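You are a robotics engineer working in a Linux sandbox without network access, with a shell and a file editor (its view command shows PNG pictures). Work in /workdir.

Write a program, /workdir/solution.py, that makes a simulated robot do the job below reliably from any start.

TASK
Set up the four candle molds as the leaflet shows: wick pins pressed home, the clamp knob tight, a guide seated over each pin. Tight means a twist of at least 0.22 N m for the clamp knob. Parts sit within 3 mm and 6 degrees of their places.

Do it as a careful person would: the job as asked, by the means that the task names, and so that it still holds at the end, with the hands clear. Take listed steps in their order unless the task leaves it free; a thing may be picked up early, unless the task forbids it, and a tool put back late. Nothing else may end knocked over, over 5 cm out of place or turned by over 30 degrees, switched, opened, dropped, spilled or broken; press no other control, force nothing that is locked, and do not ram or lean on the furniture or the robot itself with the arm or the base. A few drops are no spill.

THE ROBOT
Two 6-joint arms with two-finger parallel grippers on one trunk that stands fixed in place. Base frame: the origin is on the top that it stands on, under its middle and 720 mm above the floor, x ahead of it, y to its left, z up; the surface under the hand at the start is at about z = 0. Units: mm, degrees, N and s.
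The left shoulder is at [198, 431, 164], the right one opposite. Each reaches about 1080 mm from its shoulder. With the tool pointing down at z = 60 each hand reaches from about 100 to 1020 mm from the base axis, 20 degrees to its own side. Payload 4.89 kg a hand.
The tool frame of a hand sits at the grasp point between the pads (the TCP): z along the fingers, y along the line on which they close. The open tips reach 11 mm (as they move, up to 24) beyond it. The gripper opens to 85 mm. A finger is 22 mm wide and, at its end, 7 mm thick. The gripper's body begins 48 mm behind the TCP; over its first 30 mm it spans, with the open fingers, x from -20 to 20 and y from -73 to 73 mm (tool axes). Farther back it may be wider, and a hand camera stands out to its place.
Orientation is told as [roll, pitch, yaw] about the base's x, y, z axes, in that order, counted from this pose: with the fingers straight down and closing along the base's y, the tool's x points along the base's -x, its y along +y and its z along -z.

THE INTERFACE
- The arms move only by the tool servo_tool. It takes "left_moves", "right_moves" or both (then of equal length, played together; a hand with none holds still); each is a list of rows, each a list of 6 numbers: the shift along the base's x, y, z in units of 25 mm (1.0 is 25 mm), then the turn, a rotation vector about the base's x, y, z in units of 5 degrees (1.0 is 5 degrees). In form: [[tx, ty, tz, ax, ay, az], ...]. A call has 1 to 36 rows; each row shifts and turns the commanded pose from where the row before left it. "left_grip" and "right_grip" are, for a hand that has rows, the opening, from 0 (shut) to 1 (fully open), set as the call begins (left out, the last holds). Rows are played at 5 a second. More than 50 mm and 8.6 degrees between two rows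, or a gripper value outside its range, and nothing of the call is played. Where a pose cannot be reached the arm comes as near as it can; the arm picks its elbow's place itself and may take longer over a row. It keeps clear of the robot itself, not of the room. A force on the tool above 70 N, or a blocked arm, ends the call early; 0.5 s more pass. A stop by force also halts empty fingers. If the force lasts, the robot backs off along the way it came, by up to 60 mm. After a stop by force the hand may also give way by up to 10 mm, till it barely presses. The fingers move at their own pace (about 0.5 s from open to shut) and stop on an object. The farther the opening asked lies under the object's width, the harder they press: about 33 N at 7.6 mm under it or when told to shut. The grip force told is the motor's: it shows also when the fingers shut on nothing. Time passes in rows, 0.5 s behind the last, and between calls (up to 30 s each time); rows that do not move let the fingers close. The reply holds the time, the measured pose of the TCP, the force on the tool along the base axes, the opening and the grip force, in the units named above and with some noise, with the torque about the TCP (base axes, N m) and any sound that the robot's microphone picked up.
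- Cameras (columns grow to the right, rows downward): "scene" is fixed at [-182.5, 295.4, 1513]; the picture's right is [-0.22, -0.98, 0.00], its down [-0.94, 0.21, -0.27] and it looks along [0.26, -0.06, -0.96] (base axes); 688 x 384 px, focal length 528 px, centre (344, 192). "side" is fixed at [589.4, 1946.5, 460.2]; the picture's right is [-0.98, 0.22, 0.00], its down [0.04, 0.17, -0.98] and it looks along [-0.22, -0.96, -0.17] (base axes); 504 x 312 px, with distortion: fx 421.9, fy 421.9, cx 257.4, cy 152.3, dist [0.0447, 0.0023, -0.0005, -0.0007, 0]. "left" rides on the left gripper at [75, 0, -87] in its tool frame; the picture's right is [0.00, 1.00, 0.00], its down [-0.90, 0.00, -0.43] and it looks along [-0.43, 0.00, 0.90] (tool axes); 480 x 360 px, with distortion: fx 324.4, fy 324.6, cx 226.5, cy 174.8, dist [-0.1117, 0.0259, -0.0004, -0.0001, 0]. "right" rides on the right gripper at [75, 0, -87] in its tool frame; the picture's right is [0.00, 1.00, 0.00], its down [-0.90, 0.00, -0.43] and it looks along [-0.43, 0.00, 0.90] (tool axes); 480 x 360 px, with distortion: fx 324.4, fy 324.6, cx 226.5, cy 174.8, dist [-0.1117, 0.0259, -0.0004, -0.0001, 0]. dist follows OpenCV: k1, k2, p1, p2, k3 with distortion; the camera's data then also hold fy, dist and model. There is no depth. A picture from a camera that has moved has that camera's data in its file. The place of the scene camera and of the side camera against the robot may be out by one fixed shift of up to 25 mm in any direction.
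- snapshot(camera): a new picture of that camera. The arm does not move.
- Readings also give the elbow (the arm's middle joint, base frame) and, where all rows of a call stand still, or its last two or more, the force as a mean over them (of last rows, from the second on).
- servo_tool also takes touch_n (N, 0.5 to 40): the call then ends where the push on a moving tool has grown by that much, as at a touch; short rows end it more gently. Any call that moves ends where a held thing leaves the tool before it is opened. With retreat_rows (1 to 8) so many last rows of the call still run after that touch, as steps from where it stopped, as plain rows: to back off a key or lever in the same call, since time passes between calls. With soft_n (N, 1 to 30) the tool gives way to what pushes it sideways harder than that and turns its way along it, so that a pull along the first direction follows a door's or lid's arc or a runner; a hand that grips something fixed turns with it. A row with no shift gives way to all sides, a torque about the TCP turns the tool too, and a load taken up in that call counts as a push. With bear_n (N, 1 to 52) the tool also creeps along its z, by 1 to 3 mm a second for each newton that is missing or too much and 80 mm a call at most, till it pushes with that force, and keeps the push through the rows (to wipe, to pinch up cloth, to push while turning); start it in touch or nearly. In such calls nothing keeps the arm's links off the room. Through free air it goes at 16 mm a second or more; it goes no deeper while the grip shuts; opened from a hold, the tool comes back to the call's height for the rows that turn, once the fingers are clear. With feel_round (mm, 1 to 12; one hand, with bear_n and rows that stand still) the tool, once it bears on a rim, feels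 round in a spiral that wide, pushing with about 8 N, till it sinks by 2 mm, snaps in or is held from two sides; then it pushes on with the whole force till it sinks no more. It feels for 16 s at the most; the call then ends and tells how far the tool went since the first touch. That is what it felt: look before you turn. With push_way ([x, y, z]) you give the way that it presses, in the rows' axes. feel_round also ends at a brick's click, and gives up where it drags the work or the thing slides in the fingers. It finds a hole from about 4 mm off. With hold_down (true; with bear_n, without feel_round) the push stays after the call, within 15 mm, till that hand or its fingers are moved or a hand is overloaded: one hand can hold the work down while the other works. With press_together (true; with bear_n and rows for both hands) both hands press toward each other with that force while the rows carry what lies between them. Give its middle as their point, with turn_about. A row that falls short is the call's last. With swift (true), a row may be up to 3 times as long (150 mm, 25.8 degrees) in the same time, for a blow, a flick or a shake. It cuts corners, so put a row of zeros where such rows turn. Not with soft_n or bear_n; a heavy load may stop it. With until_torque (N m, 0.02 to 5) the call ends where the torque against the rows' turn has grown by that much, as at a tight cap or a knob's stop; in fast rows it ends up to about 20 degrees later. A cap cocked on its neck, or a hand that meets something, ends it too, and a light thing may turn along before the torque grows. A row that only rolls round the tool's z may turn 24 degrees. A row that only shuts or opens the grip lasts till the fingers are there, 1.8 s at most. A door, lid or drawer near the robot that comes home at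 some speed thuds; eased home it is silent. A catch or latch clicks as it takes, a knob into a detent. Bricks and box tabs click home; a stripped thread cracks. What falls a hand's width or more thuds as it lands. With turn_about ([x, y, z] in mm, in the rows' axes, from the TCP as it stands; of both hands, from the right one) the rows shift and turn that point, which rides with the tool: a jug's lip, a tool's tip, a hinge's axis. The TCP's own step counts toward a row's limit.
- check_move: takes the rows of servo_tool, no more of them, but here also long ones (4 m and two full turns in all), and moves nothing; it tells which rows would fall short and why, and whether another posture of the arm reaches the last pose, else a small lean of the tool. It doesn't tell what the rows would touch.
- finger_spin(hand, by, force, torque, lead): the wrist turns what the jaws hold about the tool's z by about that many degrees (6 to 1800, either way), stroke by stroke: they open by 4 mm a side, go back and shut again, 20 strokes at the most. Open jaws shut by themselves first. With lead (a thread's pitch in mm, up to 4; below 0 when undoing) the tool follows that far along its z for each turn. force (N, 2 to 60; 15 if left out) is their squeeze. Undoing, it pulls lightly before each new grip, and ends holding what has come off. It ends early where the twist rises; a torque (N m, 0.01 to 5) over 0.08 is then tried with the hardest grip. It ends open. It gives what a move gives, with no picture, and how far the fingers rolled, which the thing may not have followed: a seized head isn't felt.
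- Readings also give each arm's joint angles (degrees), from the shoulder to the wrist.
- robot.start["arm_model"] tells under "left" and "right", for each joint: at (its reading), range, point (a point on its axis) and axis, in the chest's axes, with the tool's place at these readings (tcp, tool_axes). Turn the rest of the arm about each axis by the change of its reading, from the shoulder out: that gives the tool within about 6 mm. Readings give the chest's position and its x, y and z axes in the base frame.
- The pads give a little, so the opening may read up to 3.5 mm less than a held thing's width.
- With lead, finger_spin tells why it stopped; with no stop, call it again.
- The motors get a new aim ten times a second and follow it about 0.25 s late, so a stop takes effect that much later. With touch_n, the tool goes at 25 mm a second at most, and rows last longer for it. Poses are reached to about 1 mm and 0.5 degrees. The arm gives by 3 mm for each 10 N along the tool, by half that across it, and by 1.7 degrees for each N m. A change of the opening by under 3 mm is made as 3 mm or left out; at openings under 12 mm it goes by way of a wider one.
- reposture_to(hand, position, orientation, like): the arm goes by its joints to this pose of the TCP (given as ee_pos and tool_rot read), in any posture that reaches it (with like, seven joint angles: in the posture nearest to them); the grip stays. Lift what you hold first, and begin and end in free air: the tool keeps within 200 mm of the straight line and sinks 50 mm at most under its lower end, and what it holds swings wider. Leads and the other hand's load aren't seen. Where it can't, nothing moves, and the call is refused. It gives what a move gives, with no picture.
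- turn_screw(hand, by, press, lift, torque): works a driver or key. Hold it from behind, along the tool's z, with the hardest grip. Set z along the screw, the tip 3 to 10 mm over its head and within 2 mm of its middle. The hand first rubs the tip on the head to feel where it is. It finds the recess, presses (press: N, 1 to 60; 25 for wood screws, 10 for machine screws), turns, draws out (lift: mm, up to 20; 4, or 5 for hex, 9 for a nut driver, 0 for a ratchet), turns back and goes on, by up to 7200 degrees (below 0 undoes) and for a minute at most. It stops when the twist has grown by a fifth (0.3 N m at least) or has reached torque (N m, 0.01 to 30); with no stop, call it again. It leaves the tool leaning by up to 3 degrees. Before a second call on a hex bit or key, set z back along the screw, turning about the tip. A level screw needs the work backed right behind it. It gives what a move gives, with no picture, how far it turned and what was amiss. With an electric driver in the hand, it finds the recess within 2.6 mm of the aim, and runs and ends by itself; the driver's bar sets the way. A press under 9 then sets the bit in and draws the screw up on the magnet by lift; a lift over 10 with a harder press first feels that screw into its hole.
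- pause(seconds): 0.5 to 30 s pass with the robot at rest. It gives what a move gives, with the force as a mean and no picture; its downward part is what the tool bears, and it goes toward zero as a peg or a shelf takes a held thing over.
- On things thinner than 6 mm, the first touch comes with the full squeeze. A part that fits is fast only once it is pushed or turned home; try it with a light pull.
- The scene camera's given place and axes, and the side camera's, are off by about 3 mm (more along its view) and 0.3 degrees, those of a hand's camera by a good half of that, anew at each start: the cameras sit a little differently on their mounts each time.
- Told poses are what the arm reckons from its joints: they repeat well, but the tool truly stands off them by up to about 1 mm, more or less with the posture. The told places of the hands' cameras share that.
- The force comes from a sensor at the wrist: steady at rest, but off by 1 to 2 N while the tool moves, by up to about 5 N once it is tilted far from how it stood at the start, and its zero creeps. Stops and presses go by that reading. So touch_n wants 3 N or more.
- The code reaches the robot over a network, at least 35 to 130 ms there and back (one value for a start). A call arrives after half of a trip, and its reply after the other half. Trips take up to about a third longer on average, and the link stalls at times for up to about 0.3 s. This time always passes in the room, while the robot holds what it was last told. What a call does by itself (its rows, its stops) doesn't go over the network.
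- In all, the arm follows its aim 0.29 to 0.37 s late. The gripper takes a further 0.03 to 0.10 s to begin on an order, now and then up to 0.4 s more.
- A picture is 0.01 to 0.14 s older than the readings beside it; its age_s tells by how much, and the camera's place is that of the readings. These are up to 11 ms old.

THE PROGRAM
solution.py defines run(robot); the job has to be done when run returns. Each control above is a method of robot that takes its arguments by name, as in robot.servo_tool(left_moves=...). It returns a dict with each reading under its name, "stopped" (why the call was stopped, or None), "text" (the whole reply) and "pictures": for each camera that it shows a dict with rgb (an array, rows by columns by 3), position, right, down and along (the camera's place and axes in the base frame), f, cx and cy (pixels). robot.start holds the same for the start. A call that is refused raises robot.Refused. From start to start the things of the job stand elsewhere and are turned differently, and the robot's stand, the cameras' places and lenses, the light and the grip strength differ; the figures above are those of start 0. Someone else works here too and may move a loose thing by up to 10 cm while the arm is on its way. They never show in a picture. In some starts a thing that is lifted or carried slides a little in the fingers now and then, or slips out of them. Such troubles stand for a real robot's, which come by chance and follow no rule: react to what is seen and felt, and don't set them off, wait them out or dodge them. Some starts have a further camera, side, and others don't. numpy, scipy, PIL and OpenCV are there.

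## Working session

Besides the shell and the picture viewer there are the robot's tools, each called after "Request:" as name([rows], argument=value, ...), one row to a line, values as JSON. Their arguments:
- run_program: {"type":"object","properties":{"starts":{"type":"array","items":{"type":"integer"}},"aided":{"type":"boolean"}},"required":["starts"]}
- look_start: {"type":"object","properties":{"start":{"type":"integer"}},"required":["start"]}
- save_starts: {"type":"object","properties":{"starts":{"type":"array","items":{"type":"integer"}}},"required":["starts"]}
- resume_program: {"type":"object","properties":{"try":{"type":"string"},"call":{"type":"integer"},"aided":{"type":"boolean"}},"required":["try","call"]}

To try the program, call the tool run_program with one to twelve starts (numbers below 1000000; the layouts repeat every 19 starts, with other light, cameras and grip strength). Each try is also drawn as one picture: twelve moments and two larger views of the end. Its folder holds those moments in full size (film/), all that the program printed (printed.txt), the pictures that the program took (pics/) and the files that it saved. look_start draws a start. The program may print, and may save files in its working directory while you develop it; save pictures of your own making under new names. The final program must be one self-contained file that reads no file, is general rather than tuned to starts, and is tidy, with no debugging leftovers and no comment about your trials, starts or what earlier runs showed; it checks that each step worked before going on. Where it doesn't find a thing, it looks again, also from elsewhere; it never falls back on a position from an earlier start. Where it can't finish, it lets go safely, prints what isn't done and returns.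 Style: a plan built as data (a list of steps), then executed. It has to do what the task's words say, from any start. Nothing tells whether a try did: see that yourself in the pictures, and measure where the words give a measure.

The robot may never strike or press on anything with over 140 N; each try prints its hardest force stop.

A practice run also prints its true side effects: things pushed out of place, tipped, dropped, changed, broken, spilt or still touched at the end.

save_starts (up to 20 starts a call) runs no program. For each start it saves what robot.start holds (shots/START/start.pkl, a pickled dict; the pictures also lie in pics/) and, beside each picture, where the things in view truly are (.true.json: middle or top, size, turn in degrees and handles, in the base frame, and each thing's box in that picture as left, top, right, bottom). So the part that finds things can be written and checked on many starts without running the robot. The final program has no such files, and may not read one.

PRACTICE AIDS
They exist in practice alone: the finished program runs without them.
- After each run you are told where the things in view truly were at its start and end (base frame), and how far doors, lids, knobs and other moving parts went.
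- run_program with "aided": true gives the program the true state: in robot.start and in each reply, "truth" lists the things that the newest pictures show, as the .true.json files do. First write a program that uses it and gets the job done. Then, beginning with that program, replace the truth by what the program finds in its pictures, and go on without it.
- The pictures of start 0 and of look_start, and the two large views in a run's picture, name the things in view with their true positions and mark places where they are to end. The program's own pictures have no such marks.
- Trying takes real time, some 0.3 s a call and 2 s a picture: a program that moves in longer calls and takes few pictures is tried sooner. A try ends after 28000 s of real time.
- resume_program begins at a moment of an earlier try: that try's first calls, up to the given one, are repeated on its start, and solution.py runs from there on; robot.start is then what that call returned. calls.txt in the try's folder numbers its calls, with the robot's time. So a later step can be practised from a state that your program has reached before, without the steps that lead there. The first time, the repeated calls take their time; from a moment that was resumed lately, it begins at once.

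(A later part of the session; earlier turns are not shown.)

```bash
cd /workdir; cat src/00_geometry.py src/10_kinematics.py src/20_vision.py
```

```text
# ---------------------------------------------------------------------------
# Geometry. Poses are 4 x 4 matrices in mm; angles are in degrees.
# ---------------------------------------------------------------------------

UP = np.array([0.0, 0.0, 1.0])
TOOL_DOWN = np.diag([-1.0, 1.0, -1.0, 1.0])


def shift(x=0.0, y=0.0, z=0.0):
    pose = np.eye(4)
    pose[:3, 3] = x, y, z
    return pose


def turn(x=0.0, y=0.0, z=0.0):
    """The pose turned by the rotation vector (x, y, z)."""
    pose = np.eye(4)
    pose[:3, :3] = cv2.Rodrigues(np.radians([x, y, z], dtype=float))[0]
    return pose


def inverse(pose):
    return np.linalg.inv(pose)


def apply(pose, points):
    return np.asarray(points, float) @ pose[:3, :3].T + pose[:3, 3]


def place_of(pose):
    return pose[..., :3, 3]


def yaw_of(pose):
    return np.degrees(np.arctan2(pose[1, 0], pose[0, 0]))


def tilt_of(pose):
    return np.degrees(np.arccos(np.clip(pose[2, 2], -1.0, 1.0)))


def rotation_between(start, end):
    """The rotation vector, in base axes, that leads from one pose to another."""
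    return Rotation.from_matrix(end[:3, :3] @ start[:3, :3].T).as_rotvec(degrees=True)


def wrap(angle, period=360.0):
    return (angle + period / 2) % period - period / 2


def length(vector):
    return np.linalg.norm(vector, axis=-1)


def apart(first, second):
    """The level distance between two poses."""
    return float(length((place_of(first) - place_of(second))[:2]))


def aligned(pose, like, period):
    """The pose turned about its z by the multiple of a period, or by any angle if that is 0, that is most like another."""
    off = inverse(pose) @ like
    angle = np.degrees(np.arctan2(off[1, 0] - off[0, 1], off[0, 0] + off[1, 1]))
    return pose @ turn(z=angle - wrap(angle, period) if period else angle)


def misfit(pose, place, period):
    """How far a pose is from a place: across, along the place's z, in tilt and in the turn that shows."""
    off = inverse(place) @ aligned(pose, place, period)
    return np.array([length(off[:2, 3]), abs(off[2, 3]), tilt_of(off), abs(yaw_of(off))])


def tool_at(x, y, z, yaw=0.0, lean=0.0):
    """A tool pose; lean swings the tool about the line on which the fingers close."""
    return shift(x, y, z) @ turn(z=yaw) @ turn(y=lean) @ TOOL_DOWN


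def straight(start, end):
    """A leg: the function that gives the poses at shares of the way, here of the straight one."""
    offset, rotation = place_of(end) - place_of(start), rotation_between(start, end)

    def leg(shares):
        poses = np.tile(np.eye(4), (len(shares), 1, 1))
        poses[:, :3, :3] = Rotation.from_rotvec(np.outer(shares, rotation), degrees=True).as_matrix() @ start[:3, :3]
        poses[:, :3, 3] = place_of(start) + np.outer(shares, offset)
        return poses
    return leg


def along(leg, step, swing, eased=False):
    """Poses on a leg, both ends included, no more than step and swing apart."""
    probe = leg(np.linspace(0.0, 1.0, 13))
    cosines = (np.einsum("nij,nij->n", probe[1:, :3, :3], probe[:-1, :3, :3]) - 1) / 2
    effort = 12 * max(length(np.diff(place_of(probe), axis=0)).max() / step,
                      np.degrees(np.arccos(np.clip(cosines.min(), -1, 1))) / swing)
    shares = np.linspace(0.0, 1.0, max(1, int(np.ceil(effort * (1.5 if eased else 1.0)))) + 1)
    return leg(shares * shares * (3 - 2 * shares) if eased else shares)


def circle(radius, z, x=0.0, y=0.0, corners=40):
    angle = np.arange(corners) * 2 * np.pi / corners
    return np.c_[x + radius * np.cos(angle), y + radius * np.sin(angle), np.full(corners, float(z))]


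def drum(radius, low, high, top_radius=None, x=0.0, y=0.0):
    return np.r_[circle(radius, low, x, y), circle(top_radius or radius, high, x, y)]


def brick(xs, ys, zs):
    return np.array([(x, y, z) for z in zs for x in xs for y in ys], float)


def beads(start, end, radius, count):
    """A row of spheres (x, y, z, radius)."""
    return np.c_[np.linspace(start, end, count), np.full(count, float(radius))]


@dataclass
class Block:
    """An obstacle: a box around its pose's origin, widened in its own x and y by a radius."""
    pose: np.ndarray
    half: tuple
    radius: float = 0.0

    @property
    def corners(self):
        return apply(self.pose, brick((-1, 1), (-1, 1), (-1, 1)) * np.add(self.half, (self.radius, self.radius, 0)))


def block(pose, xs, ys, zs, radius=0.0):
    spans = np.array([xs, ys, zs], float)
    return Block(pose @ shift(*spans.mean(1)), tuple((spans[:, 1] - spans[:, 0]) / 2), radius)


def post(pose, radius, low, high):
    return block(pose, (0, 0), (0, 0), (low, high), radius)


def gap_to_blocks(spheres, blocks, horizon=60.0):
    """The least distance between spheres (..., 4) and blocks, up to the horizon."""
    spheres = spheres.reshape(-1, 4)
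    least = horizon
    for item in blocks:
        extent = np.abs(item.pose[:3, :3]) @ (np.array(item.half) + [item.radius, item.radius, 0.0])
        near = spheres[spheres[:, 2] - spheres[:, 3] < item.pose[2, 3] + extent[2] + least]
        near = near[(np.abs(near[:, :2] - item.pose[:2, 3]) - near[:, 3:] < extent[:2] + least).all(1)]
        if len(near):
            out = np.abs((near[:, :3] - item.pose[:3, 3]) @ item.pose[:3, :3]) - item.half
            side = length(np.maximum(out[:, :2], 0)) + np.minimum(out[:, :2].max(1), 0) - item.radius
            both = np.c_[side, out[:, 2]]
            gaps = length(np.maximum(both, 0)) + np.minimum(both.max(1), 0) - near[:, 3]
            least = min(least, gaps.min())
            if least < 0:
                break
    return least


def gap_between(first, second):
    """The least distance between two sets of spheres (poses, n, 4), pose by pose."""
    ones, others = first[..., :3], second[..., :3]
    squares = (ones ** 2).sum(-1)[:, :, None] + (others ** 2).sum(-1)[:, None] - 2 * ones @ others.swapaxes(1, 2)
    return ((np.sqrt(np.abs(squares)) - second[:, None, :, 3]).min(2) - first[..., 3]).min()


# ---------------------------------------------------------------------------
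# The arms. A posture is (heading, reach, height, pitch, roll, twist): the
# first joint, the wrist's place in the arm's plane, the tool's lean within
# and out of that plane, and the last joint. The left arm mirrors the right.
# ---------------------------------------------------------------------------

UPPER_ARM, FOREARM, WRIST_ASIDE, WRIST_AHEAD, WRIST_TO_TCP = 425.0, 392.0, 134.0, 100.0, 242.0
JOINT_RANGES = np.array([(-165, -90, 20, -60, -62, -171), (165, 107, 161, 265, 62, 171)])
FULL_OPENING = 85.0


def tip_depth(opening):
    """How far the finger tips reach beyond the TCP at this opening."""
    return float(np.sqrt(57.0 ** 2 - (opening / 2 - 5.0) ** 2)) - 32.5


def hand_spheres(opening):
    """Spheres in the tool frame that cover the fingers, the gripper's body and its camera."""
    tip, inner = tip_depth(opening), opening / 2
    rows = [beads((0, 0, -128), (0, 0, -100), 41, 2), beads((0, -24, -70), (0, 24, -70), 25, 3),
            beads((82, 0, -103), (82, 0, -103), 27, 1), beads((45, 0, -128), (62, 0, -118), 15, 2)]
    for side in (-1, 1):
        for out, back, radius, count in ((3.5, 3.5, 4, 4), (5, 12, 5, 3), (7, 22, 7.5, 2), (9, 34, 9, 2),
                                         (11, 46, 12, 2), (22, 52, 10, 2)):
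            edge = (11 if back < 40 else 17) - radius + 0.5
            y = side * (inner + out)
            rows.append(beads((-edge, y, tip - back), (edge, y, tip - back), radius, count))
        knuckle = side * (44 + 0.18 * opening)
        rows.append(beads((-7, knuckle, -62), (7, knuckle, -62), 16, 2))
        rows.append(beads((-5, knuckle * 0.9, -84), (5, knuckle * 0.9, -84), 17, 2))
    return np.vstack(rows)


def carried(poses, spheres):
    """Spheres given in the tool frame, at each of the tool poses."""
    centres = np.einsum("nij,kj->nki", poses[:, :3, :3], spheres[:, :3]) + poses[:, None, :3, 3]
    return np.concatenate([centres, np.broadcast_to(spheres[:, 3:], centres.shape[:2] + (1,))], 2)


class Kinematics:
    def __init__(self, shoulder):
        self.shoulder = np.array(shoulder, float)
        self.mirror = np.array([1.0, -np.sign(shoulder[1]), 1.0])

    def postures(self, poses):
        """The postures for tool poses; NaN where the wrist is too near the first axis."""
        poses = np.reshape(poses, (-1, 4, 4))
        tool_x, tool_z = poses[:, :3, 0] * self.mirror, poses[:, :3, 2] * self.mirror
        wrist = (place_of(poses) - self.shoulder) * self.mirror - WRIST_TO_TCP * tool_z
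        square = (wrist[:, :2] ** 2).sum(1) - WRIST_ASIDE ** 2
        reach = np.sqrt(np.where(square > 0, square, np.nan))
        heading = np.arctan2(wrist[:, 1], wrist[:, 0]) - np.arctan2(WRIST_ASIDE, reach)
        ahead, aside = self._plane(heading)
        link = np.cross(tool_z, aside)
        link /= length(link)[:, None]
        pitch = np.arctan2(-link[:, 2], (link * ahead).sum(1))
        roll = -np.arcsin(np.clip((tool_z * aside).sum(1), -1, 1))
        twist = np.arctan2((tool_x * np.cross(link, tool_z)).sum(1), -(tool_x * link).sum(1))
        return np.c_[wrap(np.degrees(heading)), reach, wrist[:, 2], np.degrees(np.c_[pitch, roll, twist])]

    @staticmethod
    def _plane(heading):
        cos, sin = np.cos(heading), np.sin(heading)
        return np.c_[cos, sin, 0 * cos], np.c_[-sin, cos, 0 * cos]

    def _frames(self, postures):
        heading, pitch, roll, twist = np.radians(postures[:, [0, 3, 4, 5]]).T[:, :, None]
        ahead, aside = self._plane(heading[:, 0])
        link = np.cos(pitch) * ahead - np.sin(pitch) * UP
        tool_z = -np.cos(roll) * (np.sin(pitch) * ahead + np.cos(pitch) * UP) - np.sin(roll) * aside
        tool_x = -np.cos(twist) * link + np.sin(twist) * np.cross(link, tool_z)
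        wrist = postures[:, 1:2] * ahead + postures[:, 2:3] * UP + WRIST_ASIDE * aside
        return ahead, aside, link, tool_x, tool_z, wrist

    def poses(self, postures):
        _, _, _, tool_x, tool_z, wrist = self._frames(np.reshape(postures, (-1, 6)))
        poses = np.tile(np.eye(4), (len(wrist), 1, 1))
        poses[:, :3, 0], poses[:, :3, 2] = tool_x * self.mirror, tool_z * self.mirror
        poses[:, :3, 1] = np.cross(poses[:, :3, 2], poses[:, :3, 0])
        poses[:, :3, 3] = (wrist + WRIST_TO_TCP * tool_z) * self.mirror + self.shoulder
        return poses

    def links(self, postures, checked=True):
        """Spheres (postures, n, 4) on the column, upper arm, forearm and wrist; None beyond the joints."""
        postures = np.reshape(postures, (-1, 6))
        if not np.isfinite(postures).all():
            return None
        ahead, aside, link, _, tool_z, wrist = self._frames(postures)
        end = wrist - WRIST_AHEAD * link - WRIST_ASIDE * aside
        out, high = (end * ahead).sum(1), end[:, 2]
        bend = np.arccos(np.clip((out ** 2 + high ** 2 - UPPER_ARM ** 2 - FOREARM ** 2)
                                 / (2 * UPPER_ARM * FOREARM), -1, 1))
        lift = np.arctan2(out, high) - np.arctan2(FOREARM * np.sin(bend), UPPER_ARM + FOREARM * np.cos(bend))
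        joints = np.c_[postures[:, 0], np.degrees(np.c_[lift, bend, lift + bend]), postures[:, 4:]]
        joints[:, 3] -= postures[:, 3]
        if checked and ((joints < JOINT_RANGES[0]) | (joints > JOINT_RANGES[1])).any():
            return None
        elbow = UPPER_ARM * (np.sin(lift)[:, None] * ahead + np.cos(lift)[:, None] * UP)
        zero = 0 * elbow

        def rod(start, stop, radius, count):
            centres = np.linspace(start, stop, count, axis=1) * self.mirror + self.shoulder
            return np.concatenate([centres, np.full(centres.shape[:2] + (1,), float(radius))], 2)

        return {
            "column": rod(zero - 130 * UP, zero + 15 * UP, 62, 5),
            "upper arm": np.concatenate([rod(75 * aside, 156 * aside, 62, 3),
                                         rod(138 * aside, elbow + 138 * aside, 51, 11)[:, 1:-1],
                                         rod(elbow + 15 * aside, elbow + 145 * aside, 62, 4)], 1),
            "forearm": rod(elbow + 7 * aside, end + 7 * aside, 42, 11)[:, 1:],
            "wrist": np.concatenate([rod(end - 15 * aside, end + 100 * aside, 42, 4),
                                     rod(wrist - 115 * link, wrist - 35 * link, 42, 3),
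                                     rod(wrist - 15 * tool_z, wrist + 75 * tool_z, 42, 3)], 1)}


# ---------------------------------------------------------------------------
# Pictures, and fitting a shape's edges to them.
# ---------------------------------------------------------------------------

# Weights on a picture's colours, once these are divided by the table's colour.
CHANNELS = {"dark": (-1 / 3, -1 / 3, -1 / 3), "light": (1 / 3, 1 / 3, 1 / 3), "either": (1 / 3, 1 / 3, 1 / 3),
            "red": (1, -1, 0), "yellow": (0.5, 0.5, -1), "green": (-1, 1, 0), "wood": (1, 0, -1),
            "slate": (-2.3, -0.3, 2), "paper": (0, 0, 1), "shaded": (1 / 9, 1 / 9, 1 / 9)}


def ramp(values, start, end):
    return np.clip((values - start) / (end - start), 0.0, 1.0)


def coolness(red, blue, light):
    """How much bluer than the table a pixel is, beyond what glare makes it."""
    return blue - red - 0.1 * ramp(light, 1.0, 1.3)


def thinness(light):
    """How much a pixel stands out as part of a thin line, dark or bright."""
    closed, opened = (cv2.morphologyEx(light, way, np.ones((9, 9), np.uint8)) for way in (cv2.MORPH_CLOSE, cv2.MORPH_OPEN))
    return (closed - opened) / (closed + 0.3)


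# How much a pixel looks like a material, from its red and blue tints and its brightness.
MATERIALS = {
    "table": lambda red, blue, light: (ramp(np.hypot(red, blue), 0.2, 0.14) * ramp(light, 0.3, 0.45)
                                       * ramp(coolness(red, blue, light), 0.07, 0.02)),
    "red": lambda red, blue, light: ramp(red, 0.42, 0.62),
    "yellow": lambda red, blue, light: ramp(blue + 1.5 * red, -0.14, -0.28) * ramp(red, -0.2, -0.1),
    "green": lambda red, blue, light: ramp(red, -0.22, -0.38) * ramp(blue, 0.05, -0.05),
    "slate": lambda red, blue, light: ramp(blue - red, 0.2, 0.32) * ramp(blue, 0.05, 0.12),
    "black": lambda red, blue, light: ramp(light, 0.52, 0.38) * ramp(abs(red), 0.4, 0.3),
    "wood": lambda red, blue, light: ramp(red - blue, 0.22, 0.36) * ramp(abs(blue + 1.5 * red - 0.2), 0.45, 0.3),
    "metal": lambda red, blue, light: (ramp(coolness(red, blue, light), 0.02, 0.07)
                                       * ramp(blue - red, 0.34, 0.24) * ramp(light, 0.3, 0.45)),
    "hollow": lambda red, blue, light: ramp(light, 0.8, 0.5) * ramp(abs(blue - red), 0.36, 0.24),
    "tubing": lambda *colour: np.maximum(MATERIALS["metal"](*colour), MATERIALS["hollow"](*colour)),
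    "wire": lambda red, blue, light: ramp(thinness(light), 0.06, 0.14),
    "paper": lambda red, blue, light: ramp(blue - red, 0.035, 0.08) * ramp(light, 0.55, 0.7)}


def camera_pose(picture):
    left, _, right = np.linalg.svd(np.array([picture["right"], picture["down"], picture["along"]], float).T)
< truncated lines 325-344 >
...     near = tints[length(tints - tint) < width]
        tint = np.median(near, 0) if len(near) > 50 else tint
    return tint


class View:
    """A picture with its camera, its colours taken against the table's."""

    def __init__(self, picture, tint, mount=np.eye(4)):
        self.pose = camera_pose(picture) @ mount
        self.focal = np.array([picture["f"], picture.get("fy", picture["f"])], float)
        self.centre = np.array([picture["cx"], picture["cy"]], float)
        self.distortion = np.array(picture.get("dist", np.zeros(5)), float)
        colours = picture["rgb"].astype(np.float32) / (170 * np.exp([tint[0], 0, tint[1]])).astype(np.float32)
        coarse = cv2.blur(colours, (3, 3))[::3, ::3]
        table = coarse.mean(2)[(length(tints_of(coarse)) < 0.06) & (coarse.mean(2) > 0.45)]
        self.colours = colours / np.float32(np.percentile(table, 60) if len(table) > 200 else 1.0)
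        self.size = np.array(colours.shape[1::-1])
        self.blind = np.zeros(colours.shape[:2], np.uint8)      # where the robot is in the way
        self.depth = np.full(colours.shape[:2], np.inf)         # of the things known to be in it
        self.surface = None                                     # the points of them or the table that it shows
        self.materials = {}

    @property
    def eye(self):
        return place_of(self.pose)

    def channel(self, name):
        return self.colours @ np.array(CHANNELS[name], np.float32)

    def material(self, name):
        if name not in self.materials:
            colours = cv2.GaussianBlur(self.colours, (0, 0), 0.7)
            self.materials[name] = MATERIALS[name](*np.moveaxis(tints_of(colours), 2, 0), colours.mean(2))
        return self.materials[name]

    def local(self, points):
        return (np.asarray(points, float) - self.eye) @ self.pose[:3, :3]

    def lens(self, local):
        """Pixels of points in the camera's frame; what is far outside the field stays outside."""
        flat = local[..., :2] / np.maximum(local[..., 2:], 1e-3)
        flat = flat / np.maximum(length(flat)[..., None] / 3.0, 1.0)
        x, y = flat[..., 0], flat[..., 1]
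        k1, k2, p1, p2, k3 = self.distortion
        r = np.minimum(x * x + y * y, 2.0)
        gain = 1 + r * (k1 + r * (k2 + r * k3))
        return np.stack([x * gain + 2 * p1 * x * y + p2 * (r + 2 * x * x),
                         y * gain + p1 * (r + 2 * y * y) + 2 * p2 * x * y], -1) * self.focal + self.centre

    def pixels(self, points):
        return self.lens(self.local(points))

    def rays(self):
        """The direction of each pixel in the base frame, one unit deep."""
        matrix = np.array([[self.focal[0], 0, self.centre[0]], [0, self.focal[1], self.centre[1]], [0, 0, 1]])
        pixels = np.indices(self.blind.shape, float)[::-1].reshape(2, -1).T.copy()
        flat = cv2.undistortPoints(pixels[:, None], matrix, self.distortion)[:, 0]
        return (np.c_[flat, np.ones(len(flat))] @ self.pose[:3, :3].T).reshape(*self.blind.shape, 3)

    def sample(self, image, points, border=3):
        """An image's values where it shows these points, and which of them it does show."""
        local = self.local(points)
        pixels = self.lens(local)
        inside = ((pixels >= border) & (pixels < self.size - 1 - border)).all(-1)
        columns, rows = np.moveaxis(np.clip(pixels, 0, self.size - 1).round().astype(int), -1, 0)
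        in_front = (local[..., 2] > 0) & (local[..., 2] < self.depth[rows, columns] + 4)
        return image[rows, columns], inside & in_front & (self.blind[rows, columns] == 0)

    def sees(self, points, border=3):
        return self.sample(self.blind, points, border)[1]

    def read(self, image, pixels):
        """An image's values at pixels (rows, columns, 2), between its own."""
        return cv2.remap(image, pixels.astype(np.float32), None, cv2.INTER_CUBIC, borderMode=cv2.BORDER_REPLICATE)

    def silhouette(self, bodies, grow=0):
        """The mask of convex bodies, each given by its corners in the base frame."""
        mask = np.zeros_like(self.blind)
        for corners in bodies:
            local = self.local(corners)
            local = local[local[:, 2] > 10]
            if len(local) >= 3:
                flat = np.c_[local[:, :2] / local[:, 2:], np.ones(len(local))]
                hull = flat[cv2.convexHull(flat[:, :2].astype(np.float32), returnPoints=False)[:, 0]]
                outline = np.linspace(hull, np.roll(hull, -1, 0), 6, endpoint=False, axis=1).reshape(-1, 3)
                cv2.fillPoly(mask, [np.round(self.lens(outline) * 8).astype(np.int32)], 1, shift=3)
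        return cv2.dilate(mask, np.ones((2 * grow + 1,) * 2, np.uint8)) if grow else mask

    def without(self, mask):
        """The same picture with more of it left out."""
        view = copy.copy(self)
        view.blind = self.blind | mask
        return view

    def among(self, solids):
        """The same picture, knowing that these solids, each given with its pose, stand in it."""
        view, rays = copy.copy(self), self.rays()
        depth = np.full(self.blind.shape, np.inf)
        for solid, pose in solids:
            covered = self.silhouette([apply(pose, solid.corners)]) > 0
            eye, points = (apply(inverse(pose), points) for points in (self.eye, self.eye + rays[covered]))
            depth[covered] = np.minimum(depth[covered], solid.entered(eye, points, 0))
        view.surface = self.eye + rays * np.minimum(depth, self.eye[2] / np.maximum(-rays[..., 2], 0.05))[..., None]
        view.depth = cv2.erode(depth, np.ones((5, 5), np.uint8))
        return view


class Solid:
    """A convex body; its outline stands out in the channel, or it only hides things."""

    def __init__(self, corners, channel=None):
        self.corners, self.channel = np.asarray(corners, float), channel
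        self.planes = np.unique(ConvexHull(self.corners).equations.round(5), axis=0)

    def entered(self, eye, points, inset):
        """How far along the rays from the eye to the points the body begins; inf where they miss it."""
        room = -(self.planes[:, :3] @ eye + self.planes[:, 3] + inset)
        slope = (points - eye) @ self.planes[:, :3].T
        share = room / np.where(np.abs(slope) < 1e-9, 1e-9, slope)
        first = np.where(slope < 0, share, -np.inf).max(1)
        return np.where(first < np.where(slope >= 0, share, np.inf).min(1), first, np.inf)


@dataclass
class Rim:
    """A level circle whose inside stands out in a channel, or only where it is seen through the bore's other end."""
    radius: float
    centre: tuple
    channel: str
    other_end: float = None

    @property
    def corners(self):
        return circle(self.radius, self.centre[2], *self.centre[:2])

    def in_sight(self, eye, points):
        if self.other_end is None:
            return np.ones(len(points), bool)
        crossing = eye + (points - eye) * (self.other_end - eye[2]) / (self.centre[2] - eye[2])
        return length(crossing[:, :2] - self.centre[:2]) < self.radius


def bore(radius, x, y, low, high, channel):
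    return [Rim(radius, (x, y, low), channel, high), Rim(radius, (x, y, high), channel, low)]


@dataclass
class Shape:
    solids: list
    rims: list = field(default_factory=list)

    def __add__(self, other):
        return Shape(self.solids + other.solids, self.rims + other.rims)

    def moved(self, pose):
        """The shape at a pose; for its rims' sake, that has to be an upright one."""
        rise = pose[2, 3]
        return Shape([Solid(apply(pose, solid.corners), solid.channel) for solid in self.solids],
                     [Rim(rim.radius, apply(pose, rim.centre), rim.channel, rim.other_end and rim.other_end + rise)
                      for rim in self.rims])

    @property
    def corners(self):
        return np.vstack([solid.corners for solid in self.solids])

    @property
    def middle(self):
        return (self.corners.min(0) + self.corners.max(0)) / 2

    def hiding(self):
        """The shape without edges of its own."""
        return Shape([Solid(solid.corners) for solid in self.solids])

    def mask(self, pose, view, grow=3):
        """What it hides of a picture."""
        mask = view.silhouette([apply(pose, solid.corners) for solid in self.solids], grow)
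        bores = [rim for rim in self.rims if rim.other_end is not None]
        for ends in zip(bores[::2], bores[1::2]):
            through = np.minimum(*(view.silhouette([apply(pose, rim.corners)]) for rim in ends))
            mask &= 1 - cv2.erode(through, np.ones((2 * grow + 1,) * 2, np.uint8))
        return mask

    def edges(self, pose, view, spacing=3.0):
        """For each outline and rim: points on its visible stretches, their tangents (own frame), its channel."""
        eye = apply(inverse(pose), view.eye)
        for owner in [solid for solid in self.solids if solid.channel] + self.rims:
            corners, is_rim = owner.corners, isinstance(owner, Rim)
            local = view.local(apply(pose, corners))
            if local[:, 2].min() < 15:
                continue
            flat = (local[:, :2] / local[:, 2:] * view.focal).astype(np.float32)
            order = np.arange(len(flat)) if is_rim else cv2.convexHull(flat, returnPoints=False)[:, 0]
            if cv2.contourArea(flat[order], oriented=True) < 0:
                order = order[::-1]
            following = np.roll(order, -1)
            spans = length(flat[following] - flat[order]).astype(float)
            ends = np.cumsum(spans)
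            marks = np.arange(spacing / 2, ends[-1], max(spacing, ends[-1] / 400))
            side = np.searchsorted(ends, marks)
            tangents = (corners[following] - corners[order])[side]
            points = corners[following][side] - tangents * ((ends[side] - marks) / spans[side])[:, None]
            keep = owner.in_sight(eye, points) if is_rim else np.ones(len(points), bool)
            for solid in self.solids:
                if not is_rim and solid is not owner and solid.channel == owner.channel:
                    keep &= solid.entered(eye, points, -0.3) == np.inf
                elif solid is not owner and not (is_rim and owner.other_end is not None and solid.channel):
                    keep &= solid.entered(eye, points, 0.3) >= 0.999
            if keep.any():
                yield points[keep], tangents[keep], owner.channel


@dataclass
class Fit:
    pose: np.ndarray
    match: float            # the share of the visible edges that lie on the picture's edges
    seen: float             # the share of the edges that the pictures could show
    points: int             # how many points of them that is
    mount: np.ndarray       # the correction of the camera's place, where that was fitted too

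    def good(self, match=0.6, seen=0.3):
        return self.match >= match and self.seen >= seen


def nearest_edges(shape, pose, view, reach):
    """Pairs the shape's edge points with the picture's edges within so many pixels across them."""
    found, total = [], 0
    steps = np.arange(-reach - 1.5, reach + 1.6, 0.5)
    for points, tangents, channel in shape.edges(pose, view):
        total += len(points)
        pixels, keep = view.pixels(apply(pose, points)), view.sees(apply(pose, points))
        if not keep.any():
            continue
        points, pixels = points[keep], pixels[keep]
        along = view.pixels(apply(pose, points + 1e-3 * tangents[keep])) - pixels
        along /= length(along)[:, None] + 1e-12
        outward = np.c_[along[:, 1], -along[:, 0]]
        image = view.channel(channel)
        across = pixels[:, None] + steps[:, None] * outward[:, None]
        profile = sum(view.read(image, across + aside * along[:, None]) for aside in (-1, 0, 1)) / 3
        drop = profile[:, :-2] - profile[:, 2:]
        drop = (drop[:, :-2] + 2 * drop[:, 1:-1] + drop[:, 2:]) / 4
        drop = np.abs(drop) if channel in ("either", "shaded") else drop
        peaks = (drop[:, 1:-1] >= drop[:, :-2]) & (drop[:, 1:-1] >= drop[:, 2:])
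        merit = peaks * drop[:, 1:-1] * np.exp(-0.5 * (steps[3:-3] / reach) ** 2)
        best, rows = merit.argmax(1) + 1, np.arange(len(points))
        before, peak, after = drop[rows, best - 1], drop[rows, best], drop[rows, best + 1]
        offset = steps[best + 2] + 0.25 * (before - after) / np.minimum(before - 2 * peak + after, -1e-6)
        weight = np.where(merit.max(1) > 0, np.clip((peak - 0.008) / 0.04, 0, 1), 0)
        found.append((points, pixels + outward * np.clip(offset, -reach, reach)[:, None], outward, weight))
    if not found:
        return np.zeros((0, 3)), np.zeros((0, 2)), np.zeros((0, 2)), np.zeros(0), total
    return (*map(np.concatenate, zip(*found)), total)


def fit_shape(shape, guess, views, slack, reaches=(8, 4, 2, 2), pivot=None, mount_slack=(0,) * 6):
    """Moves a shape till its edges lie on those of the pictures.

    slack says how far it may shift along and turn about the axes of pivot (by default the base's axes at
    the shape's origin); mount_slack the same for the camera on its mount.
    """
    pivot = shift(*place_of(guess)) if pivot is None else pivot
    relative = inverse(pivot) @ guess
    spread = np.array([*slack, *mount_slack, 0.3], float)
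    free = np.nonzero(spread)[0]
    values = np.zeros(13)

    def state(values):
        return (pivot @ shift(*values[:3]) @ turn(*values[3:6]) @ relative,
                shift(*values[6:9]) @ turn(*values[9:12]))

    def misses(values, pairs):
        pose, mount = state(values)
        return np.concatenate([
            ((view.lens(apply(inverse(view.pose @ mount) @ pose, points)) - edges) * outward).sum(1) + values[12]
            for view, (points, edges, outward, _, _) in zip(views, pairs)])

    for reach in reaches:
        pose, mount = state(values)
        remounted = [copy.copy(view) for view in views]
        for view in remounted:
            view.pose = view.pose @ mount
        pairs = [nearest_edges(shape, pose, view, reach) for view in remounted]
        strength = np.concatenate([pair[3] for pair in pairs])
        if strength.sum() < 5:
            return Fit(pose, 0.0, len(strength) / max(1, sum(pair[4] for pair in pairs)), len(strength), mount)
        miss = misses(values, pairs)
        slopes = np.stack([(misses(values + 0.01 * np.eye(13)[i], pairs) - miss) / 0.01 for i in free], 1)
        step = np.zeros(len(free))
        for width in (1.0, 0.5, 0.3, 0.25, 0.25):
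            weight = strength / (1 + ((miss + slopes @ step) / (reach * width)) ** 2)
            normal = slopes.T @ (slopes * weight[:, None]) + np.diag(spread[free] ** -2.0)
            step = -np.linalg.solve(normal, slopes.T @ (weight * miss) + values[free] / spread[free] ** 2)
        values[free] += step
    hits = (np.abs(misses(values, pairs)) < 1.0) & (strength > 0.15)
    pose, mount = state(values)
    return Fit(pose, float(hits.mean()), len(hits) / sum(pair[4] for pair in pairs), len(hits), mount)
```

```bash
cd /workdir; sed -n 36,66p src/20_vision.py; cat src/30_parts.py
```

```text
    "metal": lambda red, blue, light: (ramp(coolness(red, blue, light), 0.02, 0.07)
                                       * ramp(blue - red, 0.34, 0.24) * ramp(light, 0.3, 0.45)),
    "hollow": lambda red, blue, light: ramp(light, 0.8, 0.5) * ramp(abs(blue - red), 0.36, 0.24),
    "tubing": lambda *colour: np.maximum(MATERIALS["metal"](*colour), MATERIALS["hollow"](*colour)),
    "wire": lambda red, blue, light: ramp(thinness(light), 0.06, 0.14),
    "paper": lambda red, blue, light: ramp(blue - red, 0.035, 0.08) * ramp(light, 0.55, 0.7)}


def camera_pose(picture):
    left, _, right = np.linalg.svd(np.array([picture["right"], picture["down"], picture["along"]], float).T)
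    pose = shift(*picture["position"])
    pose[:3, :3] = left @ right
    return pose


def tints_of(colours):
    """The logarithms of red and blue against green, which shade leaves alone."""
    return np.log((colours[..., ::2] + 0.02) / (colours[..., 1:2] + 0.02))


def table_tint(picture):
    """The commonest tint of the table's middle, which shows this camera's cast."""
    view = View(picture, (0.0, 0.0))
    points = brick(range(60, 480, 6), range(-480, 480, 6), (0,))
    columns, rows = view.pixels(points[view.sees(points)]).round().astype(int).T
    colours = cv2.blur(view.colours, (5, 5))[rows, columns]
    tints = tints_of(colours[colours.mean(1) > 0.6 * np.percentile(colours.mean(1), 75)])
    tint = np.median(tints, 0)
    for width in (0.1, 0.06, 0.04):
        near = tints[length(tints - tint) < width]
        tint = np.median(near, 0) if len(near) > 50 else tint
# ---------------------------------------------------------------------------
# The parts. Each one's frame lies in the middle of its underside.
# ---------------------------------------------------------------------------

POCKETS = [(42.0, 42.0), (-42.0, 42.0), (-42.0, -42.0), (42.0, -42.0)]
RACK_SLOTS = [shift(x, 0, 5) for x in (-60.0, -20.0, 20.0, 60.0)]
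PIN_LENGTH, STUD_TOP = 115.0, 124.0
END_OVER_END = shift(z=PIN_LENGTH) @ turn(x=180)


def lobe(index):
    angle = np.radians(np.linspace(-14, 14, 7))
    radius = 17.15 + 1.45 * np.cos(6 * angle)
    line = np.r_[np.c_[radius * np.cos(angle), radius * np.sin(angle)], [(0.0, 0.0)]]
    return apply(turn(z=60 * index), np.r_[np.c_[line, np.full(8, 13.0)], np.c_[line, np.full(8, 26.0)]])


BASE = Shape([Solid(brick((-85, 85), (-85, 85), (17.9, 18)), "slate"), Solid(brick((-85, 85), (-85, 85), (0, 17.9))),
              Solid(drum(4.5, 18, STUD_TOP))])
OPEN_POCKETS = [Shape([], [Rim(27.6, (x, y, 18), "dark")]) for x, y in POCKETS]
SEAL = Shape([Solid(drum(27, 0, 14), "red"), Solid(drum(21.3, 14, 23, 19.8), "red")])
FALLEN_SEAL = SEAL + Shape([], [Rim(19.8, (0, 0, 23.01), "either"), Rim(3.0, (0, 0, 23.01), "dark")])
TUBE = Shape([Solid(drum(24, 0, 74.9)), Solid(drum(27, 60, 65), "either")], [Rim(21.8, (0, 0, 75), "dark")])
FALLEN_TUBE = Shape([Solid(drum(24, 0.1, 74.9), "shaded"), Solid(drum(27, 60, 65), "shaded")],
                    [Rim(21.8, (0, 0, z), "dark") for z in (0, 75)])
PLATE = Shape([Solid(brick((-75, 75), (-75, 75), (0, 5)), "dark"), Solid(drum(13, 5, 23))],
              [rim for x, y in POCKETS for rim in bore(25, x, y, 0.01, 5, "light")])
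KNOB = Shape([Solid(lobe(index), "green") for index in range(6)]
             + [Solid(drum(15.9, 13, 26), "green"), Solid(drum(11, 0, 13), "green")])
GUIDE = Shape([Solid(brick((-28, 28), (-6, 6), (7.5, 19)), "yellow"), Solid(drum(8, 7.5, 19), "yellow")],
              [Rim(2.3, (0, 0, 19.1), "dark")])
FALLEN_GUIDE = GUIDE + Shape([Solid(brick((x - 3, x + 3), (-6, 6), (0, 7.5)), "yellow") for x in (-18, 18)])
RACK = Shape([Solid(brick((-80, 80), (-25, 25), (0, 5)), "wood"), Solid(brick((-80, 80), (-15, 15), (5, 35)), "wood")])
PIN = Shape([Solid(drum(2, 0, PIN_LENGTH), "either")])


def finger_bodies(opening):
    """Convex bodies in the tool frame that cover the fingers as the hand's camera sees them."""
    tip, inner, knuckle = tip_depth(opening), opening / 2, 44 + 0.18 * opening
    pad = brick((-11, 11.5), (inner, inner + 8), (tip - 38, tip))
    heel = np.r_[brick((-11, 12), (inner + 4, inner + 11), (tip - 9,)),
                 brick((-14, 14.5), (inner, inner + 15), (tip - 38,))]
    links = np.r_[brick((-18, 19), (inner - 1, inner + 20), (tip - 38,)),
                  brick((-18, 19), (min(inner, 12) - 1, knuckle + 14), (-75,))]
    return [body * (1, side, 1) for body in (pad, heel, links) for side in (-1, 1)]


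@dataclass(frozen=True)
class Hold:
    """A way to take a part: the pads close on its axis at a height, and the tips reach a depth beyond."""
    width: float
    squeeze: float          # the opening asked for
    height: float
    depth: float
    yaws: tuple             # of the tool, against the part
    leans: tuple = (0,)     # away from the part's top, to either side

    def grasps(self):
        """The tool's poses in the part's frame."""
        return np.array([tool_at(0, 0, self.height, yaw, lean) @ shift(z=self.depth - tip_depth(self.width))
                         for lean in sorted({*self.leans, *np.negative(self.leans)}) for yaw in self.yaws])

    @property
    def tips(self):
        """The corners of the closed finger tips in the tool frame."""
        return brick((-11, 11), (-self.width / 2 - 7, self.width / 2 + 7), (tip_depth(self.width),))


@dataclass(frozen=True)
class Mark:
    """A patch of a material that shows from above at a height: a rounded rectangle, perhaps with holes."""
    material: str
    height: float
    half: tuple
    radius: float = 0.0
    holes: tuple = ()       # (x, y, radius) each

    def zones(self, points):
        """Which of these level points lie on the patch, and which in a band around it."""
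        out = np.abs(points) - self.half
        depth = length(np.maximum(out, 0)) + np.minimum(out.max(-1), 0) - self.radius
        inside = depth <= 0
        for x, y, radius in self.holes:
            inside &= length(points - (x, y)) > radius
        return inside, abs(depth - 6) < 3.5


@dataclass(frozen=True, eq=False)
class Rest:
    """A way in which a part lies on the table, and the marks by which it then shows."""
    marks: tuple
    period: float = 0.0     # the turn about the vertical after which it looks the same; 0 if it is round
    lookalikes: tuple = ()  # turns about the vertical that only a fit of the shape tells apart
    attitude: np.ndarray = field(default_factory=lambda: np.eye(4))


@dataclass(frozen=True, eq=False)
class Kind:
    name: str
    count: int
    material: str
    shapes: tuple           # its edges when it stands upright, and then those for any other pose
    boxes: tuple            # the room it takes: (xs, ys, zs, radius) each
    rests: tuple            # the first is the upright one
    holds: tuple = ()       # the first is the one for fitting it

    @property
    def period(self):
        return self.rests[0].period

    @property
    def shape(self):
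        return self.shapes[-1]

    def shape_at(self, pose):
        return self.shapes[0 if tilt_of(pose) < 15 else -1]

    def middle(self, pose):
        return apply(pose, self.shape.middle)

    def resting(self, up):
        """Its pose on a level spot when this direction of its own points up."""
        pose = np.eye(4)
        pose[:3, :3] = Rotation.align_vectors([UP], [up])[0].as_matrix()
        return shift(*-self.middle(pose)[:2], -(self.shape.corners @ up).min()) @ pose

    def blocks(self, pose):
        return [block(pose, *box) for box in self.boxes]

    def spheres(self, pose):
        """Small spheres that fill it, at this pose."""
        points = []
        for xs, ys, zs, radius in self.boxes:
            spans = np.array([xs, ys, zs], float) + np.outer((radius, radius, 0), (-1, 1))
            grid = brick(*(np.linspace(low, high, 2 + int((high - low) / 20)) for low, high in spans))
            if radius:
                grid[:, :2] *= np.minimum(1, radius / np.maximum(length(grid[:, :2]), 1e-6))[:, None]
            points.append(grid)
        points = apply(pose, np.vstack(points))
        return np.c_[points, np.zeros(len(points))]


def round_box(radius, low, high):
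    return (0, 0), (0, 0), (low, high), radius


def square_box(x, y, low, high):
    return (-x, x), (-y, y), (low, high), 0


ANY_YAW, BOSS_FLATS = tuple(range(0, 360, 15)), tuple(np.arange(0, 360, 22.5))
KNOB_FLATS, KNOB_LOBES = tuple(range(0, 360, 60)), tuple(range(30, 360, 60))
FROM_ABOVE, FROM_ASIDE, FROM_BELOW = (0, 15, 30, 45, 55, 65, 72), (45, 55, 65, 75, 90, 105), (120, 135, 150, 165, 180)
POCKET_HOLES = tuple((x, y, 27) for x, y in POCKETS)

base = Kind("mold base", 1, "slate", (BASE,), (square_box(85, 85, 0, 18), round_box(4.5, 18, STUD_TOP)),
            (Rest((Mark("slate", 18, (84, 84), 0, POCKET_HOLES),), 90),))
rack = Kind("pin rack", 1, "wood", (RACK,), (square_box(80, 25, 0, 5), square_box(80, 15, 5, 35)),
            (Rest((Mark("wood", 20, (80, 22)),), 180),))
seal = Kind("rubber seal", 4, "red", (SEAL, FALLEN_SEAL), (round_box(27, 0, 14), round_box(21.3, 14, 23)),
            (Rest((Mark("red", 14, (0, 0), 26),)),),
            (Hold(53, 43, 14, 6, ANY_YAW), Hold(53, 43, 12, 6, ANY_YAW, FROM_ABOVE),
             Hold(53, 43, 7, 6, ANY_YAW, FROM_ASIDE[3:] + FROM_BELOW)))
pin = Kind("wick pin", 4, "wire", (PIN,), (round_box(2, 0, PIN_LENGTH),), (Rest(()),),
           (Hold(4, 0, 69, 24.4, ANY_YAW),
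            *(Hold(4, 0, height, 4, ANY_YAW, (30, *FROM_ASIDE, 115, 125, 135, 150)) for height in (57.5, 82, 33))))
tube = Kind("mold tube", 4, "tubing", (TUBE, FALLEN_TUBE), (round_box(24, 0, 75), round_box(27, 60, 65)),
            (Rest((Mark("hollow", 75, (0, 0), 20), Mark("metal", 71, (0, 0), 27, ((0, 0, 21),)))),
             Rest((Mark("metal", 30, (36, 23)),), 360, (180,), shift(-37.5, 0, 24) @ turn(y=87.2))),
            (Hold(54, 42, 62.5, 12, ANY_YAW), Hold(54, 42, 62.5, 12, ANY_YAW, FROM_ABOVE),
             Hold(48, 36, 33, 10, ANY_YAW, FROM_ASIDE + FROM_BELOW[:3]), Hold(48, 36, 12, 12, ANY_YAW, FROM_BELOW[3:])))
plate = Kind("clamp plate", 1, "black", (PLATE,), (square_box(75, 75, 0, 5), round_box(13, 5, 23)),
             (Rest((Mark("black", 5, (74, 74), 0, POCKET_HOLES),), 90),),
             (Hold(24, 0, 15, 7.5, BOSS_FLATS), Hold(24, 0, 21, 5, BOSS_FLATS, FROM_ABOVE[1:4])))
knob = Kind("clamp knob", 1, "green", (KNOB,), (round_box(18.6, 13, 26), round_box(11, 0, 13)),
            (Rest((Mark("green", 21, (0, 0), 17),), 60, (20, -20)),),
            (Hold(34, 20, 20, 10, KNOB_FLATS), Hold(34, 20, 20, 8, KNOB_FLATS, FROM_ABOVE),
             Hold(37, 22, 20, 8, KNOB_LOBES, FROM_ABOVE + FROM_ASIDE + FROM_BELOW)))
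guide = Kind("pin guide", 4, "yellow", (GUIDE, FALLEN_GUIDE), (square_box(28, 8, 0, 19),),
             (Rest((Mark("yellow", 14, (27, 6.5)),), 180),),
             (Hold(56, 46, 13, 7, (90, 270)), Hold(56, 46, 14, 6, (90, 270), FROM_ABOVE + FROM_ASIDE + FROM_BELOW),
              Hold(16, 5, 14, 7, (0, 180), FROM_ABOVE + FROM_BELOW[3:])))
KINDS = (base, rack, plate, seal, tube, knob, guide, pin)


@dataclass(eq=False)
class Thing:
    kind: Kind
    state: str = "lost"         # lost, loose, held or fitted
    carrier: "Thing" = None     # the thing that it sits in and moves with
    relative: np.ndarray = None
    site: int = None            # the pocket that it is fitted in or over
    fast: bool = False          # whether it is pressed or screwed home
    moved: bool = False         # whether it has been put down in the open already

    @property
    def pose(self):
        """Where it is or, if it is lost, where it was last; None if it was never seen."""
        return self.relative if self.carrier is None else self.carrier.pose @ self.relative

    @property
    def shape(self):
        return self.kind.shape_at(self.pose)

    @property
    def middle(self):
        return self.kind.middle(self.pose)

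    def put(self, state, pose, carrier=None, site=None):
        self.state, self.carrier, self.site = state, carrier, site
        self.relative = pose if carrier is None else inverse(carrier.pose) @ pose
```

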